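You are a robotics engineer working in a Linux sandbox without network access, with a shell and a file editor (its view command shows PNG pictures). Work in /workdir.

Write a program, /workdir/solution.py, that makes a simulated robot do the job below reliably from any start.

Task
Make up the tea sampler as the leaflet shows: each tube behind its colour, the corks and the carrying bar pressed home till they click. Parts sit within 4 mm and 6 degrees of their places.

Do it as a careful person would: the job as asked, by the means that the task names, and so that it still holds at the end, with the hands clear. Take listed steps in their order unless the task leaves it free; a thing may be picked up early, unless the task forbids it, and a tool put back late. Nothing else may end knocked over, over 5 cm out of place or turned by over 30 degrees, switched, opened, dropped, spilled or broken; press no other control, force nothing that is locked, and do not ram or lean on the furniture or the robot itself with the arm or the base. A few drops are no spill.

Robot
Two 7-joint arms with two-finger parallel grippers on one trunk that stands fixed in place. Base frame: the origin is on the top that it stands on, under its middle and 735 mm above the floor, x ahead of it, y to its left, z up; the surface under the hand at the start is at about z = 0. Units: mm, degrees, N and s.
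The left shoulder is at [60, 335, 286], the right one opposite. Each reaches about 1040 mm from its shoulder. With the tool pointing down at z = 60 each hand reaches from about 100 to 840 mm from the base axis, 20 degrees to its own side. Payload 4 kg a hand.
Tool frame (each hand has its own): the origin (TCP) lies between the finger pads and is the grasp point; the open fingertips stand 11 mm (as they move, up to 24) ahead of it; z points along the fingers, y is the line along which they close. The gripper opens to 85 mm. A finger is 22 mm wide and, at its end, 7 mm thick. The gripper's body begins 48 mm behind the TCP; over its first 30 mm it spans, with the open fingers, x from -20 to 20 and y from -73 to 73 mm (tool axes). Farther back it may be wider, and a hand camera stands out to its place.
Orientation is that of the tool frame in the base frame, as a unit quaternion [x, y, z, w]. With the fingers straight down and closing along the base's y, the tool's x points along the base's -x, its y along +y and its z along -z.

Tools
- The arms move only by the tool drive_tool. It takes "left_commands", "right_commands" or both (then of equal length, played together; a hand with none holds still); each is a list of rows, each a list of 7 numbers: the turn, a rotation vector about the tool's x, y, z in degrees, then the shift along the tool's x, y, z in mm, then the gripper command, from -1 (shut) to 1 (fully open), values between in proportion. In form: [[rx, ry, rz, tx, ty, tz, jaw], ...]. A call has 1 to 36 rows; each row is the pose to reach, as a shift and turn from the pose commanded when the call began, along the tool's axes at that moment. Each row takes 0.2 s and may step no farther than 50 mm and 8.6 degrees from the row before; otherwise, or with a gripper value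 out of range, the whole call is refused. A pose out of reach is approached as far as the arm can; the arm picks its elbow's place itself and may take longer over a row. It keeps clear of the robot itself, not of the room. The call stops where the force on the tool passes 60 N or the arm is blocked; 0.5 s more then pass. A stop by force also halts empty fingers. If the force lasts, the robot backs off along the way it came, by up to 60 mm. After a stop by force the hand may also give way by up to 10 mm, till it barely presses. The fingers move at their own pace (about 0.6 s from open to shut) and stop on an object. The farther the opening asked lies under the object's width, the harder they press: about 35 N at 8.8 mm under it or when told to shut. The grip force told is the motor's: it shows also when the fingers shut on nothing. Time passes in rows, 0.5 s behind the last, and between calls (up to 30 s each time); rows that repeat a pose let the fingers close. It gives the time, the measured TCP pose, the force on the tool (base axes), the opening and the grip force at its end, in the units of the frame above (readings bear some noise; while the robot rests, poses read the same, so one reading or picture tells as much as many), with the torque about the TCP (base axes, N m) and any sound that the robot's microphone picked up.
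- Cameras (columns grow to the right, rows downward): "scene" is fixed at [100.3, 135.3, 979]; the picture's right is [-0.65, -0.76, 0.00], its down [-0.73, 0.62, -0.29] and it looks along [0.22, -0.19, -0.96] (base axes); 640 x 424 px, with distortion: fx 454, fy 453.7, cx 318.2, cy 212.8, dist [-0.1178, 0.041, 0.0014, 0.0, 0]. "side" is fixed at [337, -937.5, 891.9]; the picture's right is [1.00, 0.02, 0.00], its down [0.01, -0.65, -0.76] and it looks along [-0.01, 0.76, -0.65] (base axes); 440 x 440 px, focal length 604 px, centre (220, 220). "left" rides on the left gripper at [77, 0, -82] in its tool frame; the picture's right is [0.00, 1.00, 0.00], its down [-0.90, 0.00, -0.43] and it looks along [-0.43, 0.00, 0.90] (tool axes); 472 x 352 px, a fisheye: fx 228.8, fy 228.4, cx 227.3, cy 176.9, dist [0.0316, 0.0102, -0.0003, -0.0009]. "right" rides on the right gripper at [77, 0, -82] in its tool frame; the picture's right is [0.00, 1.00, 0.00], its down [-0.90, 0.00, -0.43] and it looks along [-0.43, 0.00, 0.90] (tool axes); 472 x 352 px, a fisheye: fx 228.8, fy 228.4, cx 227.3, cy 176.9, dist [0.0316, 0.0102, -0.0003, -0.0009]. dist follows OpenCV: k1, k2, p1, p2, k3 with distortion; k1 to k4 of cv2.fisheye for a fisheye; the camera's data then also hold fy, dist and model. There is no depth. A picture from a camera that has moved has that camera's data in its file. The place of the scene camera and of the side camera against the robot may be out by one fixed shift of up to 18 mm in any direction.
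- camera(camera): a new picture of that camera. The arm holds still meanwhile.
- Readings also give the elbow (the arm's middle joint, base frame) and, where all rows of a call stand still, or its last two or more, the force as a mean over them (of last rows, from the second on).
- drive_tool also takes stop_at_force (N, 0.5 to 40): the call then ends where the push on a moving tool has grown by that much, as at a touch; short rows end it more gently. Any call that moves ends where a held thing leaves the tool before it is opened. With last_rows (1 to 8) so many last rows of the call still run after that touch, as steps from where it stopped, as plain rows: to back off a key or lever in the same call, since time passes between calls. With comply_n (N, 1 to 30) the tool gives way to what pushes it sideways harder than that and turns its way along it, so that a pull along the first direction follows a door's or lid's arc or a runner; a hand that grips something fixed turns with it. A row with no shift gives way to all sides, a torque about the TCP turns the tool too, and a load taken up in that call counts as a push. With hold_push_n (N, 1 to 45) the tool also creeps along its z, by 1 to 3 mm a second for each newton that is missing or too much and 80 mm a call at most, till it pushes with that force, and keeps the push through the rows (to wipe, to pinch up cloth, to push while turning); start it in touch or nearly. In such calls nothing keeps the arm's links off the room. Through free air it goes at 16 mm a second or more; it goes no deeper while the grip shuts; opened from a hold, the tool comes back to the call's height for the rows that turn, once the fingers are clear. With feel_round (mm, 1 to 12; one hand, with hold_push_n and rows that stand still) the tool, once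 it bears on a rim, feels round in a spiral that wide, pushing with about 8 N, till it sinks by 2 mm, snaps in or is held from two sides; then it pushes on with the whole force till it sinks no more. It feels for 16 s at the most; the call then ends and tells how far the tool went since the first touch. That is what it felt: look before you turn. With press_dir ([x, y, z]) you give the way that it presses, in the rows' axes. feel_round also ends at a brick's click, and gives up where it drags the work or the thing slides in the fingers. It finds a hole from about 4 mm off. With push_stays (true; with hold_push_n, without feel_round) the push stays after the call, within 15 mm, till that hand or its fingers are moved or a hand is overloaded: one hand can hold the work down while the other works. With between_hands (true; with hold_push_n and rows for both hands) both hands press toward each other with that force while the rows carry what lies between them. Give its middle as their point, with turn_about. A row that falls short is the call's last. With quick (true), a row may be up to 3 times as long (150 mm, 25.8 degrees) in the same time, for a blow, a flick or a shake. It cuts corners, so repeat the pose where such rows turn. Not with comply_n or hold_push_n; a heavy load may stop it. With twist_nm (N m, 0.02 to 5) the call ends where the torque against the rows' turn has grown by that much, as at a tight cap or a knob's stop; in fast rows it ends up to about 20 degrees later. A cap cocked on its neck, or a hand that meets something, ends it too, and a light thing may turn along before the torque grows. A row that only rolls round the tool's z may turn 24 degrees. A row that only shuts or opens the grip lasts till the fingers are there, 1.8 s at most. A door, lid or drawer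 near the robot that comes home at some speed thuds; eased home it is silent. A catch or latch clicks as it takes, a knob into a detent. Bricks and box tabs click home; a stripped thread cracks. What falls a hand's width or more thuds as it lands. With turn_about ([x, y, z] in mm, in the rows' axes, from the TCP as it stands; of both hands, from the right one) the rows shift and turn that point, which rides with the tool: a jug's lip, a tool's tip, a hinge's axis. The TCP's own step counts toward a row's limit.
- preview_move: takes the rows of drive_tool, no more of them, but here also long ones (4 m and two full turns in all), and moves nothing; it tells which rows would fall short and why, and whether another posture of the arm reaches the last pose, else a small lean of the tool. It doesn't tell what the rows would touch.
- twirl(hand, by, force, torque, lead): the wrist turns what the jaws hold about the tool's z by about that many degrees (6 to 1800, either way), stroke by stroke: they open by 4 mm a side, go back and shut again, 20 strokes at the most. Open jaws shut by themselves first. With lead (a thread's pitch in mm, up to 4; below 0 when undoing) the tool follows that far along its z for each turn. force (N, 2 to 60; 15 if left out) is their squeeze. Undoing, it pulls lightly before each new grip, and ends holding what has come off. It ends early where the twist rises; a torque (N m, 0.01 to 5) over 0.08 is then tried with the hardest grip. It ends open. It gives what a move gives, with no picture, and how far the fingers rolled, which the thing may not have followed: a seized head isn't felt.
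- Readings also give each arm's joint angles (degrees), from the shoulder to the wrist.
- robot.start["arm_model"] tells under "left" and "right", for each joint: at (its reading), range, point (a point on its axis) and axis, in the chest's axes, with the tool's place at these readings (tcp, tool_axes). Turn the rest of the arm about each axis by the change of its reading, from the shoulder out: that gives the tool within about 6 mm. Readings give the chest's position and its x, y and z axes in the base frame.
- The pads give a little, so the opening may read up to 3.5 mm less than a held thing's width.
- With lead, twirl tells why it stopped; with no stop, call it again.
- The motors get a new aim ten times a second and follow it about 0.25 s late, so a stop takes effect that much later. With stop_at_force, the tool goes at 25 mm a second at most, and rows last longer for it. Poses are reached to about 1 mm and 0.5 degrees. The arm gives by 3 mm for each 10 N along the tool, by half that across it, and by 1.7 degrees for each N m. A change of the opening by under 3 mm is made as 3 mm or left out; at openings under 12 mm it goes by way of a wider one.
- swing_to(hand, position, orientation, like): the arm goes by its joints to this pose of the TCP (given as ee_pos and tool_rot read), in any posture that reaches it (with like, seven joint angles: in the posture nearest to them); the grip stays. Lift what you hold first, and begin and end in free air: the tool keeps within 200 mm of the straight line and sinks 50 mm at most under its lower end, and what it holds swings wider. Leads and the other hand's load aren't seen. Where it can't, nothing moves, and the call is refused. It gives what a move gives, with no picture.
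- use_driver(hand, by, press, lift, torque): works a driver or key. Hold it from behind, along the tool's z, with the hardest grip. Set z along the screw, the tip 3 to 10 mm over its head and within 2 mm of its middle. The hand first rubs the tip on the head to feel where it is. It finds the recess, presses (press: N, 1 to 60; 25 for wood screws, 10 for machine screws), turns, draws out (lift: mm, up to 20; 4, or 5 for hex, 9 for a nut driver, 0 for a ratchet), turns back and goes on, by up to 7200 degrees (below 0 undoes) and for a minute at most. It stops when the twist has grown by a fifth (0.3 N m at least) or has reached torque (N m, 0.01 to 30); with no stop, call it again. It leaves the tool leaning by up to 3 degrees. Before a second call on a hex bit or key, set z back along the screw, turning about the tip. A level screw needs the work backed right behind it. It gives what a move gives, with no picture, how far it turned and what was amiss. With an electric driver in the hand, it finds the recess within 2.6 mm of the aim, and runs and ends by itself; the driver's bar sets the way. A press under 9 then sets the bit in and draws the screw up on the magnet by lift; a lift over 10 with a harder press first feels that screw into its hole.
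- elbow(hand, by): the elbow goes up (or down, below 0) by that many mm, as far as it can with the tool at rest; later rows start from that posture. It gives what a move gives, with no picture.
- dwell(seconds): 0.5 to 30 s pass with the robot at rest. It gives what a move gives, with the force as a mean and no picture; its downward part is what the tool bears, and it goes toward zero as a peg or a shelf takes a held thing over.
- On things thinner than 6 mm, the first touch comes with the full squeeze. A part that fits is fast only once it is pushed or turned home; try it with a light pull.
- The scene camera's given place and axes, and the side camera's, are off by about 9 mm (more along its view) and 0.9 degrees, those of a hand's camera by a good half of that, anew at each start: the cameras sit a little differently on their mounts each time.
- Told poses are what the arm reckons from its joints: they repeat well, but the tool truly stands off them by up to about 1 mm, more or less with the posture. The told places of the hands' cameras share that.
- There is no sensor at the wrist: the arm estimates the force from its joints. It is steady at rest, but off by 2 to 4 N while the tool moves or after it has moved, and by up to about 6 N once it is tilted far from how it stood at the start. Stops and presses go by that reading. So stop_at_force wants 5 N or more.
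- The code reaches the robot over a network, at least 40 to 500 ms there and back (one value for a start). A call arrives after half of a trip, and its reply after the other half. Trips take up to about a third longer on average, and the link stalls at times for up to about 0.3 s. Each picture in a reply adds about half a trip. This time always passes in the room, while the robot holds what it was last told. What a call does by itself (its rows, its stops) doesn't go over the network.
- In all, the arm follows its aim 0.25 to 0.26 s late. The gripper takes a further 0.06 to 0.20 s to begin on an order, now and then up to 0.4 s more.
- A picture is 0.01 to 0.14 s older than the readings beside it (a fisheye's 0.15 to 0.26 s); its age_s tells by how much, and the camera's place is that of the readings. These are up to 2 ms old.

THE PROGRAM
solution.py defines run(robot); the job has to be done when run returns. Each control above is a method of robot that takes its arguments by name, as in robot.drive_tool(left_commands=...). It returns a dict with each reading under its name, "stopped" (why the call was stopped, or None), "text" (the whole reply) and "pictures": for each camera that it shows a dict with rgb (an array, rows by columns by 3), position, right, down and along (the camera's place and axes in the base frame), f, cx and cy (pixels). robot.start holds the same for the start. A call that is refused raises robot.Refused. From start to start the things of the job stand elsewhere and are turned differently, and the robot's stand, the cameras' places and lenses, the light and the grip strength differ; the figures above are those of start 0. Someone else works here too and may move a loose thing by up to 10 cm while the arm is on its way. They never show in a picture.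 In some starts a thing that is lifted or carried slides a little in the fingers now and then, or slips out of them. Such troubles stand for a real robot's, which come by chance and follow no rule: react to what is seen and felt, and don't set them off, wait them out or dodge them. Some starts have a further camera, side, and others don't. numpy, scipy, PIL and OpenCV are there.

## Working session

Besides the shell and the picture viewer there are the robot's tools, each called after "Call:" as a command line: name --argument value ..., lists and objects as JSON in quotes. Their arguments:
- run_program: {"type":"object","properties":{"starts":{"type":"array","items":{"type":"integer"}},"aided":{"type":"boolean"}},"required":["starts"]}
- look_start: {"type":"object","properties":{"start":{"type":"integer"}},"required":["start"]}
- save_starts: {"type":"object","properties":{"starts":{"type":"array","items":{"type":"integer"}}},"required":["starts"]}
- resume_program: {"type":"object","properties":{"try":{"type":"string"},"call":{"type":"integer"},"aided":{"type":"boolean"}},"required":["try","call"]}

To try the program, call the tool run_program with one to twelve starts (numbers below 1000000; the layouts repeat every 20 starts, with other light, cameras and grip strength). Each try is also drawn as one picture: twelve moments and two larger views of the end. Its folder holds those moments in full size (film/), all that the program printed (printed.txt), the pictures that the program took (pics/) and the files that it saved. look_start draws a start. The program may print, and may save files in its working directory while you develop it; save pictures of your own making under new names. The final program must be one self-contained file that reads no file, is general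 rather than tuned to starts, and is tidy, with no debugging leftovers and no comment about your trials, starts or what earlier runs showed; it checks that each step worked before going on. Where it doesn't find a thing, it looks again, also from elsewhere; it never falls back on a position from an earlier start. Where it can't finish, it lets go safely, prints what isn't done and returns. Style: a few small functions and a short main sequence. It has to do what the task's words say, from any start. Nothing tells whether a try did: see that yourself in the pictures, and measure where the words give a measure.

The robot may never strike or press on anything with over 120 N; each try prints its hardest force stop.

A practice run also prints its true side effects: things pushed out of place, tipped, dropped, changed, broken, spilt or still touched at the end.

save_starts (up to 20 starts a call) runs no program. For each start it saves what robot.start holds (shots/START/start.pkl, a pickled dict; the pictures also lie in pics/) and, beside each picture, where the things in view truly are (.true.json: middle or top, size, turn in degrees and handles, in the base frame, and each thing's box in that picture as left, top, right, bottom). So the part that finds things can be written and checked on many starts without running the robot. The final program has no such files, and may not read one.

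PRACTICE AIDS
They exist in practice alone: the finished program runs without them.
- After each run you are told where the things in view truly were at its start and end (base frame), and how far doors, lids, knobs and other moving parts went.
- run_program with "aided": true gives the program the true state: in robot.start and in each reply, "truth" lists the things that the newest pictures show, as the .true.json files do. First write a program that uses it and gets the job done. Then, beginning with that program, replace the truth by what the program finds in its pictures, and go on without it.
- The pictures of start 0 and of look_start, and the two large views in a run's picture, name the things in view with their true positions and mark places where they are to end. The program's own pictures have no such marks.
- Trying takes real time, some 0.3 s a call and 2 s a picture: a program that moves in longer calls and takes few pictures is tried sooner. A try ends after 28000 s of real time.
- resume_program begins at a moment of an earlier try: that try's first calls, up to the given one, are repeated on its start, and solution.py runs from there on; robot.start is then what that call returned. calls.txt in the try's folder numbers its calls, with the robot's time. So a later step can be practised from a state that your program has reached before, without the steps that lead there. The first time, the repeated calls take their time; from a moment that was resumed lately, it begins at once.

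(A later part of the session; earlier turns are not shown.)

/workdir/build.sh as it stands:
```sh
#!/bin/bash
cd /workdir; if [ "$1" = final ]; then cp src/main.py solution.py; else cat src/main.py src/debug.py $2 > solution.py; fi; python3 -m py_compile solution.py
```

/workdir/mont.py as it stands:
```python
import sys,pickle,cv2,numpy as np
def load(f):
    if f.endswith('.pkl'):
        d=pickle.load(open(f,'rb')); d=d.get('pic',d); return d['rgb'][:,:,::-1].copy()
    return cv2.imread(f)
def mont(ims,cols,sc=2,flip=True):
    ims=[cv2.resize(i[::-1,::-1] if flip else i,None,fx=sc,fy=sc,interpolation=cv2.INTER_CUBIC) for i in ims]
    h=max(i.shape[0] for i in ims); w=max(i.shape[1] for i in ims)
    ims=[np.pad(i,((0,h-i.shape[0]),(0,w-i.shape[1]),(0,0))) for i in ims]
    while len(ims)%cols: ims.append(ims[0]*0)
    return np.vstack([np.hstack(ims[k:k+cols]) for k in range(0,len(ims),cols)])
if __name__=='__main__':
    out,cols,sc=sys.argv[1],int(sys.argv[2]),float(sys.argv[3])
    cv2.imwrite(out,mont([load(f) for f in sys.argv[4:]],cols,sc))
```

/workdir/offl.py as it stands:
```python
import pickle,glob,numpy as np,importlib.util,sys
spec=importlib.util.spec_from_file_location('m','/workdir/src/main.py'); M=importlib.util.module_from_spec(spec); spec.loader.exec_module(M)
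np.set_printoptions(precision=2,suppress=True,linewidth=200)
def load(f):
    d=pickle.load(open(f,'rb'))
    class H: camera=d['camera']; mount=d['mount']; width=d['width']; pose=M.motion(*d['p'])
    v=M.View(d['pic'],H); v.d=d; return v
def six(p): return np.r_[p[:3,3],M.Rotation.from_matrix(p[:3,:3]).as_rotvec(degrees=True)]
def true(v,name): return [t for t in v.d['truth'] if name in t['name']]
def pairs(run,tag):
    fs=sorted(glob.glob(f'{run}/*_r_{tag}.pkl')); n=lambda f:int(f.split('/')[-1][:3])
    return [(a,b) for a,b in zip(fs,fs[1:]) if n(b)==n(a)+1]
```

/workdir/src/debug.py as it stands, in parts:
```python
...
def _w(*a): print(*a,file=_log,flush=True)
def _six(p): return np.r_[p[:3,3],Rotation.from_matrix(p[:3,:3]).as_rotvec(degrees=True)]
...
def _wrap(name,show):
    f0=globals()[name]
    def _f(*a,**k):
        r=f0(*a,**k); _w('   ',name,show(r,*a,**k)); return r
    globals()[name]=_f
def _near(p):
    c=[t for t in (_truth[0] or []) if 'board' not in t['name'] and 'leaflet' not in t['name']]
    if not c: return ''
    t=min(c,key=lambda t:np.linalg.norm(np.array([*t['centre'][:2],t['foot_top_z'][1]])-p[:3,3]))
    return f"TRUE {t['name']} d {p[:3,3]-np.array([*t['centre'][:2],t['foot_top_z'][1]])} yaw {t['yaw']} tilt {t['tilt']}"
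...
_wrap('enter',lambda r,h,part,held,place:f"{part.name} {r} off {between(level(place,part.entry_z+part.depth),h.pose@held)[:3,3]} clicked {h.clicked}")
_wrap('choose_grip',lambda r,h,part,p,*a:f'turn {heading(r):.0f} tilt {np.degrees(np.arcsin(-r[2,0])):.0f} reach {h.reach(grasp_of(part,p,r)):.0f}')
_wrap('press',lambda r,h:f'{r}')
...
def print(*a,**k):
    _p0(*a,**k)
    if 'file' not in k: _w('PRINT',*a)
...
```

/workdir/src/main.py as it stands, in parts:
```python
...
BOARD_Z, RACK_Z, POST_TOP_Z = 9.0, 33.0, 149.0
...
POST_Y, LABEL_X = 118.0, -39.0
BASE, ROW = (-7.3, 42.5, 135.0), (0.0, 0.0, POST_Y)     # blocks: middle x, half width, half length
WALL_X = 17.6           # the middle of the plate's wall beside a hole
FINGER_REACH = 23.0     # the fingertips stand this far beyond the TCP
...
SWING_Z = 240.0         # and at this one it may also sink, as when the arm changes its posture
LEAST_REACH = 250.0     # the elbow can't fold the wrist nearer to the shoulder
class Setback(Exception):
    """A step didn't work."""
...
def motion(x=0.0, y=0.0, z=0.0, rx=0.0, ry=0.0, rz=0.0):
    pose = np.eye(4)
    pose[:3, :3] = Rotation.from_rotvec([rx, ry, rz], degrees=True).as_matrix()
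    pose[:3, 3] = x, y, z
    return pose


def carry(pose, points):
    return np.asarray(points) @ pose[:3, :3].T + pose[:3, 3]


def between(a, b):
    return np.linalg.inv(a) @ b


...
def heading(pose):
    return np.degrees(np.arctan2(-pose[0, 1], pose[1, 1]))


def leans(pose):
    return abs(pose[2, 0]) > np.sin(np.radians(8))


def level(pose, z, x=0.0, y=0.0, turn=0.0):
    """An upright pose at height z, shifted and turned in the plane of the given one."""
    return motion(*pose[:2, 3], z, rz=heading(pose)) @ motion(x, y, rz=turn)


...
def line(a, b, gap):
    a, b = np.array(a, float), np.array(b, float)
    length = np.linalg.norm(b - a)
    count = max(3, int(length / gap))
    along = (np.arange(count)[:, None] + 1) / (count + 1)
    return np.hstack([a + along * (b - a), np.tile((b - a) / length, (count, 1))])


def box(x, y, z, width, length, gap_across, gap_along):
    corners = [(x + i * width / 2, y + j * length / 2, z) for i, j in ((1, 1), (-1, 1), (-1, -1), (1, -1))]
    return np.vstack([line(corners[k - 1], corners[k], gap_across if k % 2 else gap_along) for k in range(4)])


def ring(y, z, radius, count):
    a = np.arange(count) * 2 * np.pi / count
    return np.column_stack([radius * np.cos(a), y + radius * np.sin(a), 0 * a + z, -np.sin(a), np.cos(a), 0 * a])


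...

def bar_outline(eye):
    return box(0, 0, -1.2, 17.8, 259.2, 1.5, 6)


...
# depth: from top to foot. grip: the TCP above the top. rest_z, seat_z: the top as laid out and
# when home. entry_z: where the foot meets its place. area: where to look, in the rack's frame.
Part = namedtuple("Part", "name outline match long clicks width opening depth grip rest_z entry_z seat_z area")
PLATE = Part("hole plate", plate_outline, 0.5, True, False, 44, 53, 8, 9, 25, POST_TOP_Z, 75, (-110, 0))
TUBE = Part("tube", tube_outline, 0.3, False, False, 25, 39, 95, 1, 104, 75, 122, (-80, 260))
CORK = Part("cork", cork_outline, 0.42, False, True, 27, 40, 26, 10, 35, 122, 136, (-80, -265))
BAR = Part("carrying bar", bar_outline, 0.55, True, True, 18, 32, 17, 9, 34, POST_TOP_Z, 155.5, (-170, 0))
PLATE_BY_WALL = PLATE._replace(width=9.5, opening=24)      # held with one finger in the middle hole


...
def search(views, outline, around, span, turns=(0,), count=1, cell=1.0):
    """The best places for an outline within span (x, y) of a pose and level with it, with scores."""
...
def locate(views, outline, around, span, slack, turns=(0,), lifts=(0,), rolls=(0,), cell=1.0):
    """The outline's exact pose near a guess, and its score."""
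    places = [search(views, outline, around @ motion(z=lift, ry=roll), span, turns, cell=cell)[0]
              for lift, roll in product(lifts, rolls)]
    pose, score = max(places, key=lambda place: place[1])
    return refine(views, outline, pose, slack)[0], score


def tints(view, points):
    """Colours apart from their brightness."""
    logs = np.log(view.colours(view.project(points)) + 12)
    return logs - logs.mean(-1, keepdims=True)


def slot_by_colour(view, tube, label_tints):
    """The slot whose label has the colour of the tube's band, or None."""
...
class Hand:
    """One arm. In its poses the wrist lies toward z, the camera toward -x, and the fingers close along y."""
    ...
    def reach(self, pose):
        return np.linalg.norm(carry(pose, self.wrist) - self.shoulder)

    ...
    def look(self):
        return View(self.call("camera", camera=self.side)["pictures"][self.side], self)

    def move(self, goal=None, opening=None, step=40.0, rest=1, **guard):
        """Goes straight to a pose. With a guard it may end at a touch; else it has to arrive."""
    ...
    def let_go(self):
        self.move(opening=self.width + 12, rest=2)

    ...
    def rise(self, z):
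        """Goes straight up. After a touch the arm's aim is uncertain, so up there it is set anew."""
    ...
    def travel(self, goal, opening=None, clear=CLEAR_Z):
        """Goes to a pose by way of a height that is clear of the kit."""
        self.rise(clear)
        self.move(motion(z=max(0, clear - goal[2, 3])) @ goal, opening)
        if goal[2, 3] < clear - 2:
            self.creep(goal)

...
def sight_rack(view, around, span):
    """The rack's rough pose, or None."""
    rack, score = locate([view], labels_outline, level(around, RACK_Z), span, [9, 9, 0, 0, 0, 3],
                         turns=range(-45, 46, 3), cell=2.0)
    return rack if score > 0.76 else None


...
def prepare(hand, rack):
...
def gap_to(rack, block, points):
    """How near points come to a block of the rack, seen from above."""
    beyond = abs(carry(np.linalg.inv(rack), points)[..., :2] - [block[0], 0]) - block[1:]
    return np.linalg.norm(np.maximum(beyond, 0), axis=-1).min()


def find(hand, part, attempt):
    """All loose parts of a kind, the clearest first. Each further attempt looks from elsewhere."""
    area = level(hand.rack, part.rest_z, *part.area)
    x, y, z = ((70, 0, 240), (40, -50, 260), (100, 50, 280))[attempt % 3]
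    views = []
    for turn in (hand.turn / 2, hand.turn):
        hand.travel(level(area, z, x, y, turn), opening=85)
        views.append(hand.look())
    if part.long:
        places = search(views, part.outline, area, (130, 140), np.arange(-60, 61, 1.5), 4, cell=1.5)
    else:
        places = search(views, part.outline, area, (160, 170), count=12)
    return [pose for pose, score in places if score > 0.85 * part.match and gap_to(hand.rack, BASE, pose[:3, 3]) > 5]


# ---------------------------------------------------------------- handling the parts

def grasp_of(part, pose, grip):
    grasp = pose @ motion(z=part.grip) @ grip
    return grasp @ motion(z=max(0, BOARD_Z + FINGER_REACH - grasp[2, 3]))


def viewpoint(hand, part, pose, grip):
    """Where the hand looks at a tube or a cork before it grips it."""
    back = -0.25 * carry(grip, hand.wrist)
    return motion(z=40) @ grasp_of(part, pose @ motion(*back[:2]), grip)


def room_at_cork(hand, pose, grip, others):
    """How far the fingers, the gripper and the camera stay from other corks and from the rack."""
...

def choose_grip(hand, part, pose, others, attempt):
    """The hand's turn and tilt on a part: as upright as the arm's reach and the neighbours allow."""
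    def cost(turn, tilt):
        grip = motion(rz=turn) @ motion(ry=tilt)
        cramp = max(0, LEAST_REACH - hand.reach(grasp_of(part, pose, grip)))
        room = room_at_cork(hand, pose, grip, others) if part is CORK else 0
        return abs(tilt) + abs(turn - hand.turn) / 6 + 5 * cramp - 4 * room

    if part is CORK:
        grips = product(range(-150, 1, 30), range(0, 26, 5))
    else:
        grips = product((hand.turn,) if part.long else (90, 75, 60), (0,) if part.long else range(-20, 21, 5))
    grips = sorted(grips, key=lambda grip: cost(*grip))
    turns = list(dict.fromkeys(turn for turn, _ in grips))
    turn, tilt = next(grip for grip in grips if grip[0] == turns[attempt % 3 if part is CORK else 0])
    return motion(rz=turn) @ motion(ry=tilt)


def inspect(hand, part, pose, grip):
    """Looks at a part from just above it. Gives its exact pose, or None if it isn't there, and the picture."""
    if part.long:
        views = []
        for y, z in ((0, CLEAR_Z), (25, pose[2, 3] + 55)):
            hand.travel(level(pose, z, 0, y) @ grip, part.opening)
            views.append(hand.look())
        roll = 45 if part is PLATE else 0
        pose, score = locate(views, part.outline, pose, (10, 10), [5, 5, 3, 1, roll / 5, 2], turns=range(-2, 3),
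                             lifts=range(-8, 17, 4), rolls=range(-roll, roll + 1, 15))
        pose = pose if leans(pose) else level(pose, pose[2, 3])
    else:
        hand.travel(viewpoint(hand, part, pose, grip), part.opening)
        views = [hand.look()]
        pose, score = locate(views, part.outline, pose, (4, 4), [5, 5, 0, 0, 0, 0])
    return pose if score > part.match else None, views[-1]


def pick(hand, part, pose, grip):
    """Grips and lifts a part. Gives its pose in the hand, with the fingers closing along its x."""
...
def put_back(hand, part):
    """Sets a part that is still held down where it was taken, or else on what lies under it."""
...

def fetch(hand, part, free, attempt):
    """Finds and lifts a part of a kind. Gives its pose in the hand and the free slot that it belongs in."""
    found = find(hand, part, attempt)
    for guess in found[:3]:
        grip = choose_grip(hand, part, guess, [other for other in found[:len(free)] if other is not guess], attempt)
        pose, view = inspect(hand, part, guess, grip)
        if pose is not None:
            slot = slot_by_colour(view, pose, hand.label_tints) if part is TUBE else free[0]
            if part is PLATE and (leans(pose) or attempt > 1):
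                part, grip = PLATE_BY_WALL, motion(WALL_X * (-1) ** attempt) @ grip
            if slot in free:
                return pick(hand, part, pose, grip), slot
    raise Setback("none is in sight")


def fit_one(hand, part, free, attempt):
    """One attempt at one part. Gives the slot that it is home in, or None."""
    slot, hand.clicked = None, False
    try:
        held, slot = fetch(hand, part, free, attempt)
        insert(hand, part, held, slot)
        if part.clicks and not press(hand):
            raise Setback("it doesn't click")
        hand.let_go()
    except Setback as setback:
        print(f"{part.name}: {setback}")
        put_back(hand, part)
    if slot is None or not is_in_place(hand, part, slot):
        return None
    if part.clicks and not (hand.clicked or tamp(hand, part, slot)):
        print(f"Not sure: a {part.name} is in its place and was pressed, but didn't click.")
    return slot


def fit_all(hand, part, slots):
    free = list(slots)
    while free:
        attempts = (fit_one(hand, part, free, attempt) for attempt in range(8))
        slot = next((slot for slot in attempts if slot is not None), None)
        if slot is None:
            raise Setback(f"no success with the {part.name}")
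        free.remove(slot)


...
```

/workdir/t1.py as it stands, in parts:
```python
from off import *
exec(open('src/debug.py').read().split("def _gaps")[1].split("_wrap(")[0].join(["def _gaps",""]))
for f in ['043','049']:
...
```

```bash
cd /workdir && cp src/main.py src/main_v4.py && python3 - <<'E'
s=open('src/main.py').read()
def rep(old,new):
    global s
    assert s.count(old)==1,(s.count(old),old); s=s.replace(old,new)
rep('''def bar_outline(eye):
    return box(0, 0, -1.2, 17.8, 259.2, 1.5, 6)
''','''def lying_cork_outline(eye):
    return np.vstack([box(-6, 0, -9, 14, 27, 2, 2), box(7, 0, -12, 12, 20, 2, 2)])


def cork_sketch(attitude, eye):
    """The rims and flanks of a turned cork that an eye sees, drawn on the level plane through its middle."""
    sight = eye @ attitude[:3, :3]
    side = np.array([-sight[1], sight[0]]) / np.hypot(*sight[:2])
    rims = [ring(0, z, radius, 30) for z, radius in ((12.2, 12.6), (-1, 13.4), (-1.2, 10.4), (-13, 9))]
    flanks = [line((*radius * side, z), (*radius * side, z - 13), 2.5)
              for z, radius in ((13, 13.2), (13, -13.2), (0, 10.1), (0, -10.1))]
    rows = np.vstack(rims + flanks)
    x, y, z = (rows[:, :3] + np.linspace(0.005, 0.1, 20)[:, None, None] * (sight - rows[:, :3])).T
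    rows = rows[~np.any((abs(z) < 12) & (np.hypot(x, y) < np.where(z > -0.5, 12.5, 9.3)), 1)]
    rays = (carry(attitude, rows[:, :3] + k * rows[:, 3:]) - eye for k in (0, 0.1))
    a, b = ((eye - ray * eye[2] / ray[:, 2:]) * [1, 1, 0] for ray in rays)
    return np.hstack([a, (b - a) / np.linalg.norm(b - a, axis=1, keepdims=True)])


def bar_outline(eye):
    return box(0, 0, -1.2, 17.8, 259.2, 1.5, 6)


def sockets_outline(eye):
    return np.vstack([ring(y, 0, 4, 12) for y in (-POST_Y, POST_Y)])
''')
rep('''# when home. entry_z: where the foot meets its place. area: where to look, in the rack's frame.
Part = namedtuple("Part", "name outline match long clicks width opening depth grip rest_z entry_z seat_z area")
PLATE = Part("hole plate", plate_outline, 0.5, True, False, 44, 53, 8, 9, 25, POST_TOP_Z, 75, (-110, 0))
TUBE = Part("tube", tube_outline, 0.3, False, False, 25, 39, 95, 1, 104, 75, 122, (-80, 260))
CORK = Part("cork", cork_outline, 0.42, False, True, 27, 40, 26, 10, 35, 122, 136, (-80, -265))
BAR = Part("carrying bar", bar_outline, 0.55, True, True, 18, 32, 17, 9, 34, POST_TOP_Z, 155.5, (-170, 0))
PLATE_BY_WALL = PLATE._replace(width=9.5, opening=24)      # held with one finger in the middle hole
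''','''# when home. entry_z: where the foot meets its place. areas: where to look, the likeliest first.
Part = namedtuple("Part", "name outline match long clicks width opening depth grip rest_z entry_z seat_z areas")
PLATE = Part("hole plate", plate_outline, 0.5, True, False, 44, 53, 8, 9, 25, POST_TOP_Z, 75, [FRONT])
TUBE = Part("tube", tube_outline, 0.3, False, False, 25, 39, 95, 1, 104, 75, 122, [LEFT])
CORK = Part("cork", cork_outline, 0.42, False, True, 27, 40, 26, 10, 35, 122, 136, [RIGHT, FRONT])
BAR = Part("carrying bar", bar_outline, 0.55, True, True, 18, 32, 17, 9, 34, POST_TOP_Z, 155.5, [NEAR, RIGHT])

# Other holds, for parts that have fallen.
PLATE_BY_WALL = PLATE._replace(width=9.5, opening=24)      # one finger goes into the middle hole
LYING_CORK = CORK._replace(outline=lying_cork_outline, width=29, opening=46, grip=5)
CORK_BY_PLUG = CORK._replace(width=20, grip=12)
BAR_BY_EDGE = BAR._replace(grip=18)
''')
rep('''WALL_X = 17.6 ''','''FRONT, NEAR, LEFT, RIGHT = (-110, 0), (-170, 0), (-80, 260), (-80, -265)    # areas of the board
WALL_X = 17.6 ''')
rep('''def tints(view, points):''','''def cork_posture(view, guess):
    """A cork's lean (0 if upright, 180 on its head), its level pose with x along it, and the score."""
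    middle = guess @ motion(z=-CORK.depth / 2)
    eye = between(middle, view.pose)[:3, 3]
    fits = []
    for lean, turn in [(0, 0), (180, 0), *product((71, 94), range(0, 360, 15))]:
        sketch = cork_sketch(motion(rz=turn) @ motion(ry=-lean), eye)
        pose, score = search([view], lambda _: sketch, middle, (14, 14), cell=0.55)[0]
        fits.append((lean, level(pose, guess[2, 3], turn=-(-turn % 180)), score))
    return max(fits, key=lambda fit: fit[2])


def tints(view, points):''')
a=s.index('def find(hand, part, attempt):'); b=s.index('# ---------------------------------------------------------------- handling the parts')
s=s[:a]+'''def find(hand, part, attempt):
    """All loose parts of a kind, the clearest first. Further attempts look from elsewhere, and more widely."""
    x, y, z = ((70, 0, 240), (40, -50, 260), (100, 50, 280))[attempt % 3]
    places = []
    for middle in part.areas[:attempt + 1]:
        area, views = level(hand.rack, part.rest_z, *middle), []
        for turn in (hand.turn / 2, hand.turn):
            hand.travel(level(area, z, x, y, turn), opening=85)
            views.append(hand.look())
        if part.long:
            places += search(views, part.outline, area, (130, 140), np.arange(-84, 85, 1.5), 4, cell=1.5)
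        else:
            turns = range(0, 360, 15) if part is LYING_CORK else (0,)
            places += [(level(area, part.rest_z, *between(area, pose)[:2, 3]), score)
                       for pose, score in search(views, part.outline, area, (160, 170), turns, 12)]
    places.sort(key=lambda place: -place[1])
    return [pose for pose, score in places if score > 0.85 * part.match and gap_to(hand.rack, BASE, pose[:3, 3]) > 5]


'''+s[b:]
a=s.index('def choose_grip('); b=s.index('def inspect(')
s=s[:a]+'''def choose_grip(hand, part, pose, others=(), attempt=0):
    """The hand's turn and tilt on a part: as upright as the arm's reach and the neighbours allow."""
    def cost(turn, tilt):
        grip = motion(rz=turn) @ motion(ry=tilt)
        cramp = max(0, LEAST_REACH - hand.reach(grasp_of(part, pose, grip)))
        room = 0 if part is TUBE else room_at_cork(hand, pose, grip, others)
        return abs(tilt) + abs(turn - (0 if part is LYING_CORK else hand.turn)) / 6 + 5 * cramp - 4 * room

    if part.long:
        return motion(rz=hand.turn)
    if part is TUBE:
        grips = product((90, 75, 60), range(-20, 21, 5))
    else:
        turns = [turn for turn in range(-150, 151, 30) if -175 < heading(pose) + turn < 10]
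        grips = product(turns, range(0, 26, 5))
    grips = sorted(grips, key=lambda grip: cost(*grip))
    turns = list(dict.fromkeys(turn for turn, _ in grips))
    turn, tilt = next(grip for grip in grips if grip[0] == turns[attempt % 3 if part is CORK else 0])
    return motion(rz=turn) @ motion(ry=tilt)


'''+s[b:]
rep('''Gives its exact pose, or None if it isn't there, and the picture."""''','''Gives its exact pose, or None if it isn't there, and the pictures."""''')
rep('''        pose, score = locate(views, part.outline, pose, (4, 4), [5, 5, 0, 0, 0, 0])
    return pose if score > part.match else None, views[-1]
''','''        pose, score = locate(views, part.outline, pose, (4, 4), [5, 5, 0, 0, 0, 0])
        if part is CORK and cork_posture(views[0], pose)[0]:
            return None, views
    return pose if score > part.match else None, views
''')
a=s.index('def fetch('); b=s.index('def fit_one(')
s=s[:a]+'''def tip_over(hand, part, pose, grip):
    """Gives a fallen part a quarter turn: it is set down so far tilted that it drops onto its next side."""
    pick(hand, part, pose, grip)
    tilt = motion(rz=-150) @ motion(rx=-60) if part.long else motion(rz=-90) @ motion(ry=68)
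    down = level(hand.rack, BOARD_Z + 14, *RIGHT) @ tilt @ motion(z=FINGER_REACH)
    hand.travel(motion(z=16) @ down)
    hand.move(motion(z=-8) @ down, step=2, stop_at_force=6)
    hand.move(opening=hand.width + 6, rest=2)
    hand.move(hand.aim @ motion(z=30), step=6)
    hand.move(level(hand.aim, SWING_Z))
    raise Setback("it lay the wrong way up and has been given a quarter turn")


def turn_fallen_cork(hand, guesses, attempt):
    for guess in guesses:
        hand.travel(viewpoint(hand, CORK, guess, choose_grip(hand, CORK, guess, attempt=attempt)), CORK.opening)
        lean, pose, score = cork_posture(hand.look(), guess)
        if lean and score > 0.45:
            part = CORK_BY_PLUG if lean == 180 else LYING_CORK
            grip = choose_grip(hand, part, pose)
            hand.travel(viewpoint(hand, part, pose, grip), part.opening)
            tip_over(hand, part, pose, grip)


def pick_bar(hand, pose, grip, views):
    """Picks the bar if its sockets face down. On its side it feels a millimetre narrower."""
    if search(views, sockets_outline, pose, (4, 4))[0][1] < 0.5:
        held = pick(hand, BAR, pose, grip)
        if hand.width > (BAR.width + BAR.depth) / 2:
            return held
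        put_back(hand, BAR)
    tip_over(hand, BAR_BY_EDGE, pose, grip)


def fetch(hand, part, free, attempt):
    """Finds and lifts a part of a kind. Gives its pose in the hand and the free slot that it belongs in."""
    found = find(hand, part, attempt)
    for guess in found[:3]:
        grip = choose_grip(hand, part, guess, [other for other in found[:len(free)] if other is not guess], attempt)
        pose, views = inspect(hand, part, guess, grip)
        if pose is not None:
            slot = slot_by_colour(views[0], pose, hand.label_tints) if part is TUBE else free[0]
            if part is PLATE and (leans(pose) or attempt > 1):
                part, grip = PLATE_BY_WALL, motion(WALL_X * (-1) ** attempt) @ grip
            if slot in free:
                return pick_bar(hand, pose, grip, views) if part is BAR else pick(hand, part, pose, grip), slot
    if part is CORK and attempt:
        turn_fallen_cork(hand, found[:2] + find(hand, LYING_CORK, attempt)[:3], attempt)
    raise Setback("none is in sight")


'''+s[b:]
rep('for attempt in range(8))','for attempt in range(14))')
open('src/main.py','w').write(s)
d=open('src/debug.py').read()
d=d.replace("_wrap('choose_grip',lambda r,h,part,p,*a:","_wrap('cork_posture',lambda r,*a:f'lean {r[0]} {_six(r[1])[[0,1,5]]} score {r[2]:.2f} {_near(r[1])}')\n_wrap('choose_grip',lambda r,h,part,p,*a,**k:")
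open('src/debug.py','w').write(d)
E
cat > p9.py <<'E'
from offl import *
import collections,time
from multiprocessing import Pool
def one(r0):
    v=load(r0['f']); T=true(v,'cork'); t=min(T,key=lambda t:np.linalg.norm(np.array(t['centre'][:2])-v.hand[:2,3]))
    g=M.motion(*t['centre'][:2],35)@M.motion(3,-4); t0=time.time()
    lean,p,s=M.cork_posture(v,g); dt=time.time()-t0
    gh=M.cork_posture(v,M.level(v.hand,35,-45,40))
    ok=min(np.linalg.norm(np.array(u['centre'][:2])-gh[1][:2,3]) for u in T)>30
    return t['tilt'],lean,s,np.linalg.norm(p[:2,3]-t['centre'][:2]),dt,gh[0],gh[2] if ok else 0
if __name__=='__main__':
    R=pickle.load(open('posture.pkl','rb'))
    with Pool(2) as p: O=p.map(one,R)
    cl=lambda t:{0:'up',180:'down'}.get(t,'lie')
    for c in('up','down','lie'):
        S=[o for o in O if cl(o[0])==c]
        print(c,dict(collections.Counter(cl(o[1]) for o in S)),'score',np.percentile([o[2] for o in S],[0,10,25,50]),'err',np.percentile([o[3] for o in S],[50,90,100]),'t',np.mean([o[4] for o in S]))
    print('ghost',sorted([(round(o[6],2),o[5]) for o in O])[-12:])
E
python3 p9.py
```

```text
up {'up': 209} score [0.35 0.56 0.58 0.62] err [0.86 1.89 6.51] t 0.4279412812593451
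down {'down': 42, 'up': 2} score [0.53 0.63 0.66 0.71] err [0.94 1.93 9.58] t 0.5118369676850059
lie {'lie': 19} score [0.35 0.47 0.49 0.53] err [ 1.    5.6  15.91] t 0.5291919331801566
ghost [(0.41, 94), (0.41, 94), (0.41, 94), (0.43, 94), (0.44, 71), (0.46, 71), (0.47, 0), (0.47, 94), (0.48, 71), (0.5, 71), (0.52, 71), (0.55, 0)]
```

```bash
cd /workdir && python3 - <<'E'
s=open('src/main.py').read()
def rep(old,new):
    global s
    assert s.count(old)==1,(s.count(old),old); s=s.replace(old,new)
rep('''            turns = range(0, 360, 15) if part is LYING_CORK else (0,)
            places += [(level(area, part.rest_z, *between(area, pose)[:2, 3]), score)
                       for pose, score in search(views, part.outline, area, (160, 170), turns, 12)]
''','''            places += search(views, part.outline, area, (160, 170), range(0, 360, 15) if part is LYING_CORK else [0], 12)
''')
rep('''        fits.append((lean, level(pose, guess[2, 3], turn=-(-turn % 180)), score))''','''        fits.append((lean, level(pose, guess[2, 3], turn=turn), score))''')
rep('''        return abs(tilt) + abs(turn - (0 if part is LYING_CORK else hand.turn)) / 6 + 5 * cramp - 4 * room
''','''        askew = (turn + 90) % 180 - 90 if part is LYING_CORK else heading(pose) + turn - hand.turn
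        return abs(tilt) + abs(askew) / 6 + 5 * cramp - 4 * room
''')
rep("range(-150, 151, 30) if -175","range(-360, 181, 30) if -175")
open('src/main.py','w').write(s)
E
cat > x3.py <<'E'


def _st(robot,name):
    _w('RES',[(t['centre'],t['yaw'],t['tilt']) for t in robot.camera(camera='scene')['truth'] if t['name']==name and t['centre'][2]<60])
_mv=Hand.move
_k=[0]
def _mv2(self,goal=None,*a,**k):
    _mv(self,goal,*a,**k)
    if _in.stack(0)[1].function=='tip_over':
        _k[0]+=1; r=self.robot.camera(camera='right'); _pk.dump(r['pictures']['right'],open(f'tip{_k[0]:02d}.pkl','wb'))
        _w('RES',[(t['centre'],t['yaw'],t['tilt']) for t in r['truth'] if t['name'] in('cork','carrying bar') and t['centre'][2]<60 and t['tilt']])
Hand.move=_mv2
def run(robot):
    right = Hand(robot, "right", -90)
    right.rise(300)
    prepare(right,sight_rack(right.look(),motion(400),(250,350)))
    hand=right
    guess=find(hand,BAR,0)[0]; grip=choose_grip(hand,BAR,guess); pose,views=inspect(hand,BAR,guess,grip)
    with suppress(Setback): tip_over(hand,BAR_BY_EDGE,pose,grip)
    try: fit_all(hand,BAR,[0])
    except Setback as e: print(e)
E
./build.sh dev x3.py
```

```text
(no output)
```

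Call:
resume_program --try "runs/028_start131" --call 320 --aided true

```text
start 131: the program ran to its end; ended at 663 s after 78 calls; force stops 0; side effects: none; picture: runs/030_start131/film.png
truly, at the start (base frame, mm): hole plate middle [263.0, 13.0, 21.0], turned -92.0 degrees; green tea tube middle [241.0, 196.0, 57.0], turned -90.0 degrees; yellow tea tube middle [241.0, 316.0, 57.0], turned -90.0 degrees; red tea tube middle [341.0, 226.0, 57.0], turned -90.0 degrees; blue tea tube middle [241.0, 256.0, 57.0], turned -90.0 degrees; white tea tube middle [341.0, 286.0, 57.0], turned -90.0 degrees; cork middle [236.0, -194.0, 22.0], turned -42.0 degrees; cork middle [251.0, -264.0, 22.0], turned -90.0 degrees; cork middle [251.0, -324.0, 22.0], turned -90.0 degrees; cork middle [331.0, -234.0, 22.0], turned -90.0 degrees; cork middle [331.0, -294.0, 22.0], turned -90.0 degrees; carrying bar middle [191.0, -4.0, 26.0], turned -90.0 degrees; sampler leaflet middle [574.0, -116.0, 133.0], turned -92.0 degrees; sampler rack middle [363.0, -4.0, 79.0], turned -90.0 degrees; sampler work board middle [301.0, -4.0, 16.0], turned -90.0 degrees
truly, at the end (base frame, mm): hole plate middle [371.0, -4.0, 71.0], turned -90.0 degrees; green tea tube middle [371.0, 82.0, 75.0], turned -90.0 degrees; yellow tea tube middle [371.0, 39.0, 75.0], turned -90.0 degrees; red tea tube middle [372.0, -4.0, 75.0], turned -90.0 degrees; blue tea tube middle [372.0, -47.0, 75.0], turned -90.0 degrees; white tea tube middle [372.0, -90.0, 75.0], turned -90.0 degrees; cork middle [372.0, -47.0, 123.0], turned -101.0 degrees; cork middle [372.0, -4.0, 123.0], turned -151.0 degrees; cork middle [371.0, 82.0, 123.0], turned -119.0 degrees; cork middle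 [372.0, -90.0, 123.0], turned -90.0 degrees; cork middle [371.0, 39.0, 123.0], turned -90.0 degrees; carrying bar middle [371.0, -4.0, 147.0], turned -90.0 degrees; sampler rack middle [364.0, -4.0, 79.0], turned -90.0 degrees; sampler work board middle [301.0, -4.0, 16.0], turned -90.0 degrees; sampler leaflet middle [574.0, -116.0, 133.0], turned -92.0 degrees
carrying bar: none is in sight
```

```bash
cd /workdir && awk '/bar_outline/{f=1} f' runs/030_start131/log.txt | cut -c1-230 | sed -e 's/ el \[.*\] j / j /' | head -44; cd runs/030_start131; python3 ../../mont.py ../../v/a.png 4 1 tip0[2-5].pkl; ls film
```

```text
    locate bar_outline [190.78  -3.26  33.17  -0.83   0.    -0.07] score 0.85 d [-0.02  0.56 -0.83 -0.83 -0.    0.02] TRUE carrying bar d [-0.22  0.74 -0.83] yaw -90.0 tilt 0
#27 571.1 r _mv2  {'stop_at_force': 12} [190.5, -3.3, 77.7] F [0.0, -0.6, 1.9] w 32.5 0.0 j 60 28 -11 122 10 31 12 
#28 573.1 r _mv2  {'stop_at_force': 8} [190.9, -3.9, 50.7] F [-0.7, 0.0, 1.2] w 32.5 0.0 j 61 32 -9 123 11 26 11 
#29 574.6 r _mv2   [191.0, -3.3, 50.9] F [-0.7, -0.6, 1.2] w 18.0 29.8 j 61 32 -10 123 11 26 11 
#30 576.0 r _mv2   [190.5, -3.3, 81.4] F [-0.4, -1.2, 0.6] w 18.0 29.8 j 59 28 -11 122 10 32 12 
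    pick carrying bar held [ -0.06  -0.   -17.73   0.25  -0.13  90.09]
#31 577.5 r _mv2   [190.9, -3.2, 200.3] F [0.6, -0.5, 0.0] w 18.0 29.9 j 57 14 -13 112 4 54 18 
#32 580.7 r _mv2   [301.1, -286.7, 199.8] F [-1.6, -0.1, -0.2] w 18.0 29.6 j -16 38 15 111 -32 92 80 
#33 587.5 r _mv2  {'stop_at_force': 12} [300.7, -285.9, 50.4] F [-0.3, -1.2, 0.6] w 18.0 29.7 j -18 58 12 111 -37 75 91 
#34 590.2 r _mv2  {'stop_at_force': 6} [301.7, -286.3, 35.4] F [-0.3, -0.1, 2.6] w 18.0 30.0 j -18 60 12 110 -38 74 93 ['stopped in row 10 (right hand): touch']
RES [([289.0, -268.0, 23.0], -150.0, 60)]
#35 591.9 r _mv2   [301.3, -285.9, 35.8] F [-1.7, 1.7, 4.5] w 24.0 0.0 j -18 60 12 110 -38 75 93 
RES []
#36 593.9 r _mv2   [314.0, -309.0, 50.3] F [-0.7, 0.7, 1.5] w 24.0 0.1 j -20 59 13 107 -35 79 91 
RES []
#37 596.7 r _mv2   [314.2, -308.7, 240.6] F [-0.2, -0.3, 0.2] w 24.0 0.0 j 23 -3 18 123 1 60 24 
RES []
#38 599.3 r find swing_to  [313.9, -308.7, 240.6] F [-0.2, -0.2, 1.0] w 24.0 0.0 j -3 -2 -7 122 -1 60 26 
#39 603.2 r _mv2   [271.2, -3.4, 239.6] F [0.3, -0.8, 0.6] w 85.2 0.1 j 30 19 -36 101 12 64 65 
#40 PIC 013_r_find
#41 605.4 r _mv2   [271.3, -3.6, 239.9] F [-0.5, -1.0, 0.4] w 85.2 0.0 j 36 17 -27 101 8 63 24 
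#42 PIC 014_r_find
    search (330,-12):0.66 (330,20):0.65 (330,-66):0.57 (330,56):0.50
PRINT carrying bar: none is in sight
#43 609.1 r _mv2   [241.2, -54.2, 260.1] F [-0.3, -0.1, -0.2] w 85.2 0.0 j 25 9 -36 108 6 65 72 
#44 PIC 015_r_find
#45 611.4 r _mv2   [241.4, -53.9, 259.7] F [-0.2, -1.1, -0.4] w 85.2 0.0 j 30 8 -30 108 4 65 28 
#46 PIC 016_r_find
    search (330,20):0.63 (330,-9):0.63 (330,-66):0.58 (314,-30):0.53
#47 615.9 r _mv2   [330.9, -319.1, 260.1] F [0.0, 0.6, 1.3] w 85.2 0.1 j 0 -2 -2 117 0 64 133 
#48 PIC 017_r_find
#49 618.1 r _mv2   [331.1, -319.1, 259.9] F [-0.1, -1.3, 1.6] w 85.2 0.1 j -1 -1 -3 117 0 64 88 
#50 PIC 018_r_find
    search (286,-257):0.73 (309,-244):0.56 (264,-270):0.55 (331,-230):0.50
    choose_grip turn -90 tilt 0 reach 251
#51 622.4 r _mv2   [285.9, -256.9, 199.7] F [-0.3, -0.5, 1.1] w 32.5 0.1 j 5 -1 -12 130 0 51 12 
#52 PIC 019_r_inspect
#53 623.7 r _mv2   [308.2, -244.1, 200.0] F [-1.0, -1.8, 0.8] w 32.5 0.1 j 6 3 -13 126 1 51 10 
#54 629.0 r _mv2  {'stop_at_force': 12} [307.9, -244.9, 89.3] F [-0.6, -1.2, 0.8] w 32.5 0.1 j 11 19 -10 137 8 24 2 
#55 PIC 020_r_inspect
    locate bar_outline [ 283.98 -258.69   26.02   -0.26    0.15  -60.18] score 0.87 d [ 0.27 -2.96 -7.98 -0.29 -0.   -0.09] TRUE carrying bar d [-0.02 -0.69  0.02] yaw -150.0 tilt 0
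#56 632.5 r _mv2  {'stop_at_force': 12} [283.6, -258.7, 61.0] F [0.1, -0.4, 1.1] w 32.5 0.1 j 12 22 -7 144 12 14 0 
#57 634.5 r _mv2  {'stop_at_force': 8} [284.4, -258.1, 34.9] F [0.3, -0.3, 1.6] w 32.5 0.1 j 15 28 -3 145 13 7 -1 
#58 635.9 r _mv2   [283.9, -258.0, 34.9] F [0.1, -0.3, 1.7] w 18.0 30.0 j 15 28 -3 145 13 7 -1 
00_0s.png
01_26s.png
02_63s.png
03_90s.png
04_119s.png
05_149s.png
06_209s.png
07_262s.png
08_327s.png
09_411s.png
10_568s.png
11_663s.png
```

View /workdir/v/a.png

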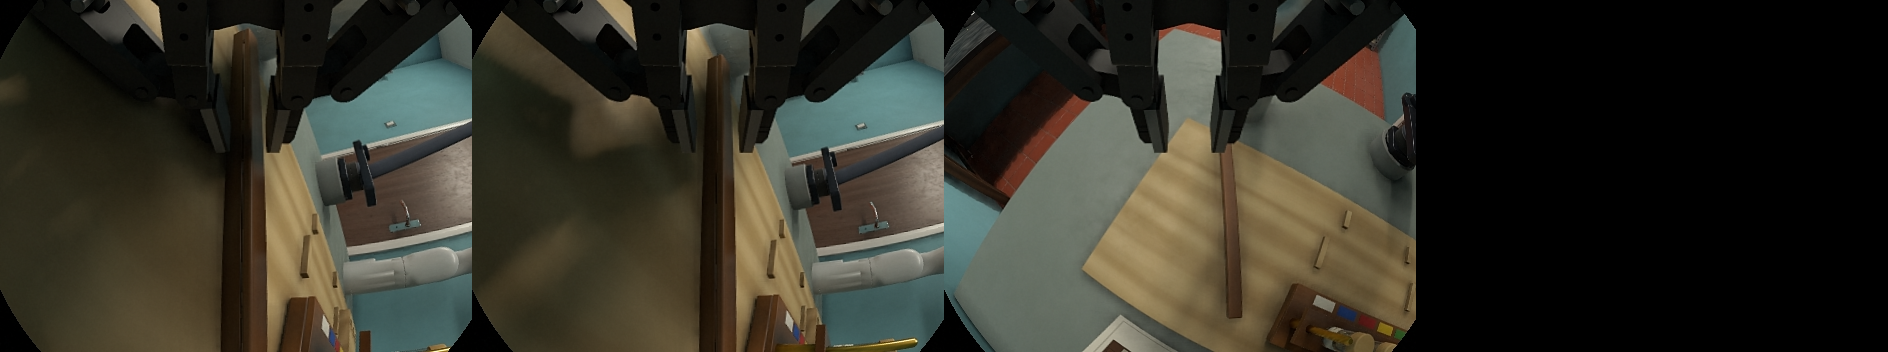

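```bash
cd /workdir && cat > x3.py <<'E'


def _st(robot,name):
    T=[t for t in robot.camera(camera='right')['truth']+robot.camera(camera='scene')['truth'] if t['name']==name and t['centre'][2]<60]
    return T[0]
def tip(hand, part, pose, grip,roll,op):
    pick(hand, part, pose, grip); w=hand.width
    tilt = motion(rz=-150) @ motion(rx=-roll)
    down = level(hand.rack, BOARD_Z + 14, *RIGHT) @ tilt @ motion(z=FINGER_REACH)
    hand.travel(motion(z=16) @ down,clear=90 if pose[1,3]<-150 else 200)
    hand.move(motion(z=-8) @ down, step=2, stop_at_force=6); z=hand.pose[2,3]
    hand.move(opening=hand.width + op, rest=2)
    hand.move(hand.aim @ motion(z=30), step=6)
    hand.move(level(hand.aim, SWING_Z))
    return w,z
def run(robot):
    hand = Hand(robot, "right", -90)
    hand.rise(300)
    prepare(hand,sight_rack(hand.look(),motion(400),(250,350)))
    guess=find(hand,BAR,0)[0]; t0=_st(robot,'carrying bar')
    for roll,g,op in [(53,19,6)]*5+[(53,17.5,6)]*4+[(56,20,6)]*4+[(50,18,6)]*4+[(56,19,3.5)]*4:
        try:
            grip=choose_grip(hand,BAR,guess); pose,views=inspect(hand,BAR,guess,grip)
            holes=search(views, sockets_outline, pose, (4, 4))[0][1]
            w,z=tip(hand,BAR._replace(grip=g),pose,grip,roll,op)
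            t=_st(robot,'carrying bar'); _w('RES',roll,g,op,'top',round(pose[2,3],1),t0['foot_top_z'][1],'holes %.2f'%holes,'w',w,'z',z,t0['tilt'],'->',t['tilt'],t['centre'],t['yaw'])
        except Setback as e: _w('RES',roll,g,e); put_back(hand,BAR); hand.rise(240); t=_st(robot,'carrying bar')
        guess=motion(*t['centre'][:2],34,rz=-60); t0=t
E
./build.sh dev x3.py
```

```text
(no output)
```

Call:
resume_program --try "runs/028_start131" --call 320 --aided true

```text
start 131: the program ran to its end; ended at 1250 s after 421 calls; force stops 0; side effects: none; picture: runs/031_start131/film.png
truly, at the start (base frame, mm): hole plate middle [263.0, 13.0, 21.0], turned -92.0 degrees; green tea tube middle [241.0, 196.0, 57.0], turned -90.0 degrees; yellow tea tube middle [241.0, 316.0, 57.0], turned -90.0 degrees; red tea tube middle [341.0, 226.0, 57.0], turned -90.0 degrees; blue tea tube middle [241.0, 256.0, 57.0], turned -90.0 degrees; white tea tube middle [341.0, 286.0, 57.0], turned -90.0 degrees; cork middle [236.0, -194.0, 22.0], turned -42.0 degrees; cork middle [251.0, -264.0, 22.0], turned -90.0 degrees; cork middle [251.0, -324.0, 22.0], turned -90.0 degrees; cork middle [331.0, -234.0, 22.0], turned -90.0 degrees; cork middle [331.0, -294.0, 22.0], turned -90.0 degrees; carrying bar middle [191.0, -4.0, 26.0], turned -90.0 degrees; sampler leaflet middle [574.0, -116.0, 133.0], turned -92.0 degrees; sampler rack middle [363.0, -4.0, 79.0], turned -90.0 degrees; sampler work board middle [301.0, -4.0, 16.0], turned -90.0 degrees
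truly, at the end (base frame, mm): hole plate middle [371.0, -4.0, 71.0], turned -90.0 degrees; green tea tube middle [371.0, 82.0, 75.0], turned -90.0 degrees; yellow tea tube middle [371.0, 39.0, 75.0], turned -90.0 degrees; red tea tube middle [372.0, -4.0, 75.0], turned -90.0 degrees; blue tea tube middle [372.0, -47.0, 75.0], turned -90.0 degrees; white tea tube middle [372.0, -90.0, 75.0], turned -90.0 degrees; cork middle [372.0, -47.0, 123.0], turned -101.0 degrees; cork middle [372.0, -4.0, 123.0], turned -151.0 degrees; cork middle [371.0, 82.0, 123.0], turned -119.0 degrees; cork middle [372.0, -90.0, 123.0], turned -90.0 degrees; cork middle [371.0, 39.0, 123.0], turned -90.0 degrees; carrying bar middle [293.0, -272.0, 18.0], turned -150.0 degrees; sampler leaflet middle [574.0, -116.0, 133.0], turned -92.0 degrees; sampler rack middle [364.0, -4.0, 79.0], turned -90.0 degrees; sampler work board middle [301.0, -4.0, 16.0], turned -90.0 degrees
```

```bash
cd /workdir && grep RES runs/031*/log.txt | cut -c1-200
```

```text
RES 53 19 6 top 32.0 34.0 holes 0.14 w 18.0 z 36.4 0 -> 90 [293.0, -275.0, 18.0] -150.0
RES 53 19 6 top 27.3 27.0 holes 0.14 w 16.8 z 38.4 90 -> 180 [292.0, -272.0, 18.0] -150.0
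RES 53 19 6 top 26.6 26.0 holes 0.85 w 18.0 z 38.4 180 -> 90 [293.0, -273.0, 18.0] -150.0
RES 53 19 6 top 26.9 27.0 holes 0.24 w 16.8 z 37.9 90 -> 0 [292.0, -272.0, 18.0] -150.0
RES 53 19 6 top 26.6 26.0 holes 0.14 w 18.0 z 38.2 0 -> 90 [293.0, -272.0, 18.0] -150.0
RES 53 17.5 6 top 26.8 27.0 holes 0.20 w 16.8 z 36.7 90 -> 180 [293.0, -275.0, 18.0] -150.0
RES 53 17.5 6 top 26.9 26.0 holes 0.83 w 18.0 z 37.5 180 -> 90 [293.0, -273.0, 18.0] -150.0
RES 53 17.5 6 top 26.2 27.0 holes 0.19 w 16.8 z 36.7 90 -> 0 [293.0, -274.0, 18.0] -150.0
RES 53 17.5 6 top 26.4 26.0 holes 0.13 w 18.0 z 37.2 0 -> 90 [294.0, -274.0, 18.0] -150.0
RES 56 20 6 top 26.3 27.0 holes 0.19 w 16.8 z 36.5 90 -> 180 [292.0, -273.0, 18.0] -150.0
RES 56 20 6 top 27.2 26.0 holes 0.78 w 18.0 z 37.4 180 -> 90 [292.0, -271.0, 18.0] -150.0
RES 56 20 6 top 26.0 27.0 holes 0.18 w 16.8 z 36.8 90 -> 0 [291.0, -272.0, 18.0] -150.0
RES 56 20 6 top 26.6 26.0 holes 0.15 w 18.0 z 37.4 0 -> 90 [292.0, -271.0, 18.0] -150.0
RES 50 18 6 top 26.2 27.0 holes 0.19 w 17.2 z 38.0 90 -> 180 [293.0, -274.0, 18.0] -150.0
RES 50 18 6 top 26.7 26.0 holes 0.82 w 18.0 z 39.0 180 -> 90 [293.0, -273.0, 18.0] -150.0
RES 50 18 6 top 25.7 27.0 holes 0.16 w 16.8 z 37.9 90 -> 0 [292.0, -274.0, 18.0] -150.0
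RES 50 18 6 top 26.1 26.0 holes 0.12 w 18.0 z 38.3 0 -> 90 [294.0, -274.0, 18.0] -150.0
RES 56 19 3.5 top 27.5 27.0 holes 0.15 w 17.2 z 37.0 90 -> 180 [292.0, -272.0, 18.0] -151.0
RES 56 19 3.5 top 26.4 26.0 holes 0.85 w 18.0 z 36.6 180 -> 90 [292.0, -272.0, 18.0] -150.0
RES 56 19 3.5 top 26.2 27.0 holes 0.19 w 16.8 z 36.2 90 -> 0 [292.0, -274.0, 18.0] -150.0
RES 56 19 3.5 top 26.2 26.0 holes 0.13 w 18.0 z 36.7 0 -> 90 [293.0, -272.0, 18.0] -150.0
```

```bash
cd /workdir && sed -i 's/motion(rx=-60) if part.long/motion(rx=-53) if part.long/; s/BAR._replace(grip=18)/BAR._replace(grip=18.5)/' src/main.py && cat > x4.py <<'E'


import random as _rd
def _st(robot,name):
    T=[t for t in robot.camera(camera='right')['truth']+robot.camera(camera='scene')['truth'] if t['name']==name and t['centre'][2]<100]
    return (T[0]['centre'],T[0]['tilt']) if T else None
def run(robot):
    _rd.seed(SEED)
    hand = Hand(robot, "right", -90)
    hand.rise(300)
    prepare(hand,sight_rack(hand.look(),motion(400),(250,350)))
    for k in range(DROPS):
        for attempt in range(1,12):
            try:
                held,slot=fetch(hand,CORK,[0],attempt); _w('RES got',attempt,_st(robot,'cork')); break
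            except Setback as e: put_back(hand,CORK); _w('RES  ',attempt,str(e)[:28],_st(robot,'cork'))
        else: return
        hand.rise(150)
        at=level(hand.rack,_rd.uniform(70,170),_rd.uniform(-130,-30),_rd.uniform(-300,-180),_rd.uniform(-150,-30))@motion(ry=_rd.uniform(20,60))
        hand.move(at); hand.let_go(); hand.adrift=True; hand.move(level(hand.aim,250)); _w('RES dropped',_st(robot,'cork'))
SEED,DROPS=1,9
E
./build.sh dev x4.py; for s in 131 136 141 135; do grep "r_find" runs/028_start$s/log.txt | tail -4 | head -1; done
```

```text
#294 PIC 067_r_find
#289 PIC 066_r_find
#296 PIC 068_r_find
#290 PIC 066_r_find
```

Call:
resume_program --try "runs/028_start131" --call 294 --aided true

```text
start 131: the program crashed; ended at 492 s after 3 calls; force stops 0; side effects: none; picture: runs/032_start131/film.png
truly, at the start (base frame, mm): hole plate middle [263.0, 13.0, 21.0], turned -92.0 degrees; green tea tube middle [241.0, 196.0, 57.0], turned -90.0 degrees; yellow tea tube middle [241.0, 316.0, 57.0], turned -90.0 degrees; red tea tube middle [341.0, 226.0, 57.0], turned -90.0 degrees; blue tea tube middle [241.0, 256.0, 57.0], turned -90.0 degrees; white tea tube middle [341.0, 286.0, 57.0], turned -90.0 degrees; cork middle [236.0, -194.0, 22.0], turned -42.0 degrees; cork middle [251.0, -264.0, 22.0], turned -90.0 degrees; cork middle [251.0, -324.0, 22.0], turned -90.0 degrees; cork middle [331.0, -234.0, 22.0], turned -90.0 degrees; cork middle [331.0, -294.0, 22.0], turned -90.0 degrees; carrying bar middle [191.0, -4.0, 26.0], turned -90.0 degrees; sampler leaflet middle [574.0, -116.0, 133.0], turned -92.0 degrees; sampler rack middle [363.0, -4.0, 79.0], turned -90.0 degrees; sampler work board middle [301.0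, -4.0, 16.0], turned -90.0 degrees
truly, at the end (base frame, mm): hole plate middle [371.0, -4.0, 71.0], turned -90.0 degrees; green tea tube middle [370.0, 81.0, 75.0], turned -90.0 degrees; yellow tea tube middle [371.0, 39.0, 75.0], turned -90.0 degrees; red tea tube middle [372.0, -4.0, 75.0], turned -90.0 degrees; blue tea tube middle [372.0, -48.0, 75.0], turned -90.0 degrees; white tea tube middle [372.0, -90.0, 75.0], turned -90.0 degrees; cork middle [372.0, -47.0, 123.0], turned -101.0 degrees; cork middle [372.0, -4.0, 123.0], turned -151.0 degrees; cork middle [251.0, -324.0, 22.0], turned -90.0 degrees; cork middle [372.0, -90.0, 123.0], turned -90.0 degrees; cork middle [371.0, 39.0, 123.0], turned -90.0 degrees; carrying bar middle [191.0, -4.0, 26.0], turned -90.0 degrees; sampler leaflet middle [574.0, -116.0, 133.0], turned -92.0 degrees; sampler rack middle [364.0, -4.0, 79.0], turned -90.0 degrees; sampler work board middle [301.0, -4.0, 16.0], turned -90.0 degrees
Traceback (most recent call last):
  File "solution.py", line 899, in run
    prepare(hand,sight_rack(hand.look(),motion(400),(250,350)))
    ~~~~~~~^^^^^^^^^^^^^^^^^^^^^^^^^^^^^^^^^^^^^^^^^^^^^^^^^^^^
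  File "solution.py", line 516, in prepare
    if calibrate(hand):
       ~~~~~~~~~^^^^^^
  File "solution.py", line 854, in _f
    r=f0(*a,**k); _w('   ',name,show(r,*a,**k)); return r
  File "solution.py", line 462, in calibrate
    hand.travel(level(hand.rack, z, x, s * y, s * turn), opening=85)
                ~~~~~^^^^^^^^^^^^^^^^^^^^^^^^^^^^^^^^^^
  File "solution.py", line 66, in level
    return motion(*pose[:2, 3], z, rz=heading(pose)) @ motion(x, y, rz=turn)
                   ~~~~^^^^^^^
TypeError: 'NoneType' object is not subscriptable
```

```bash
cd /workdir && grep RES runs/032*/log.txt | cut -c1-200; grep -E "passed|blocked|short" runs/032*/log.txt | cut -c1-200 | head
```

```text
(no output)
```

```bash
cd /workdir && sed -i 's/^    hand.rise(300)$/    hand.travel(motion(330,-30,300,rz=-45),85)/' x4.py x3.py && ./build.sh dev x4.py
```

```text
(no output)
```

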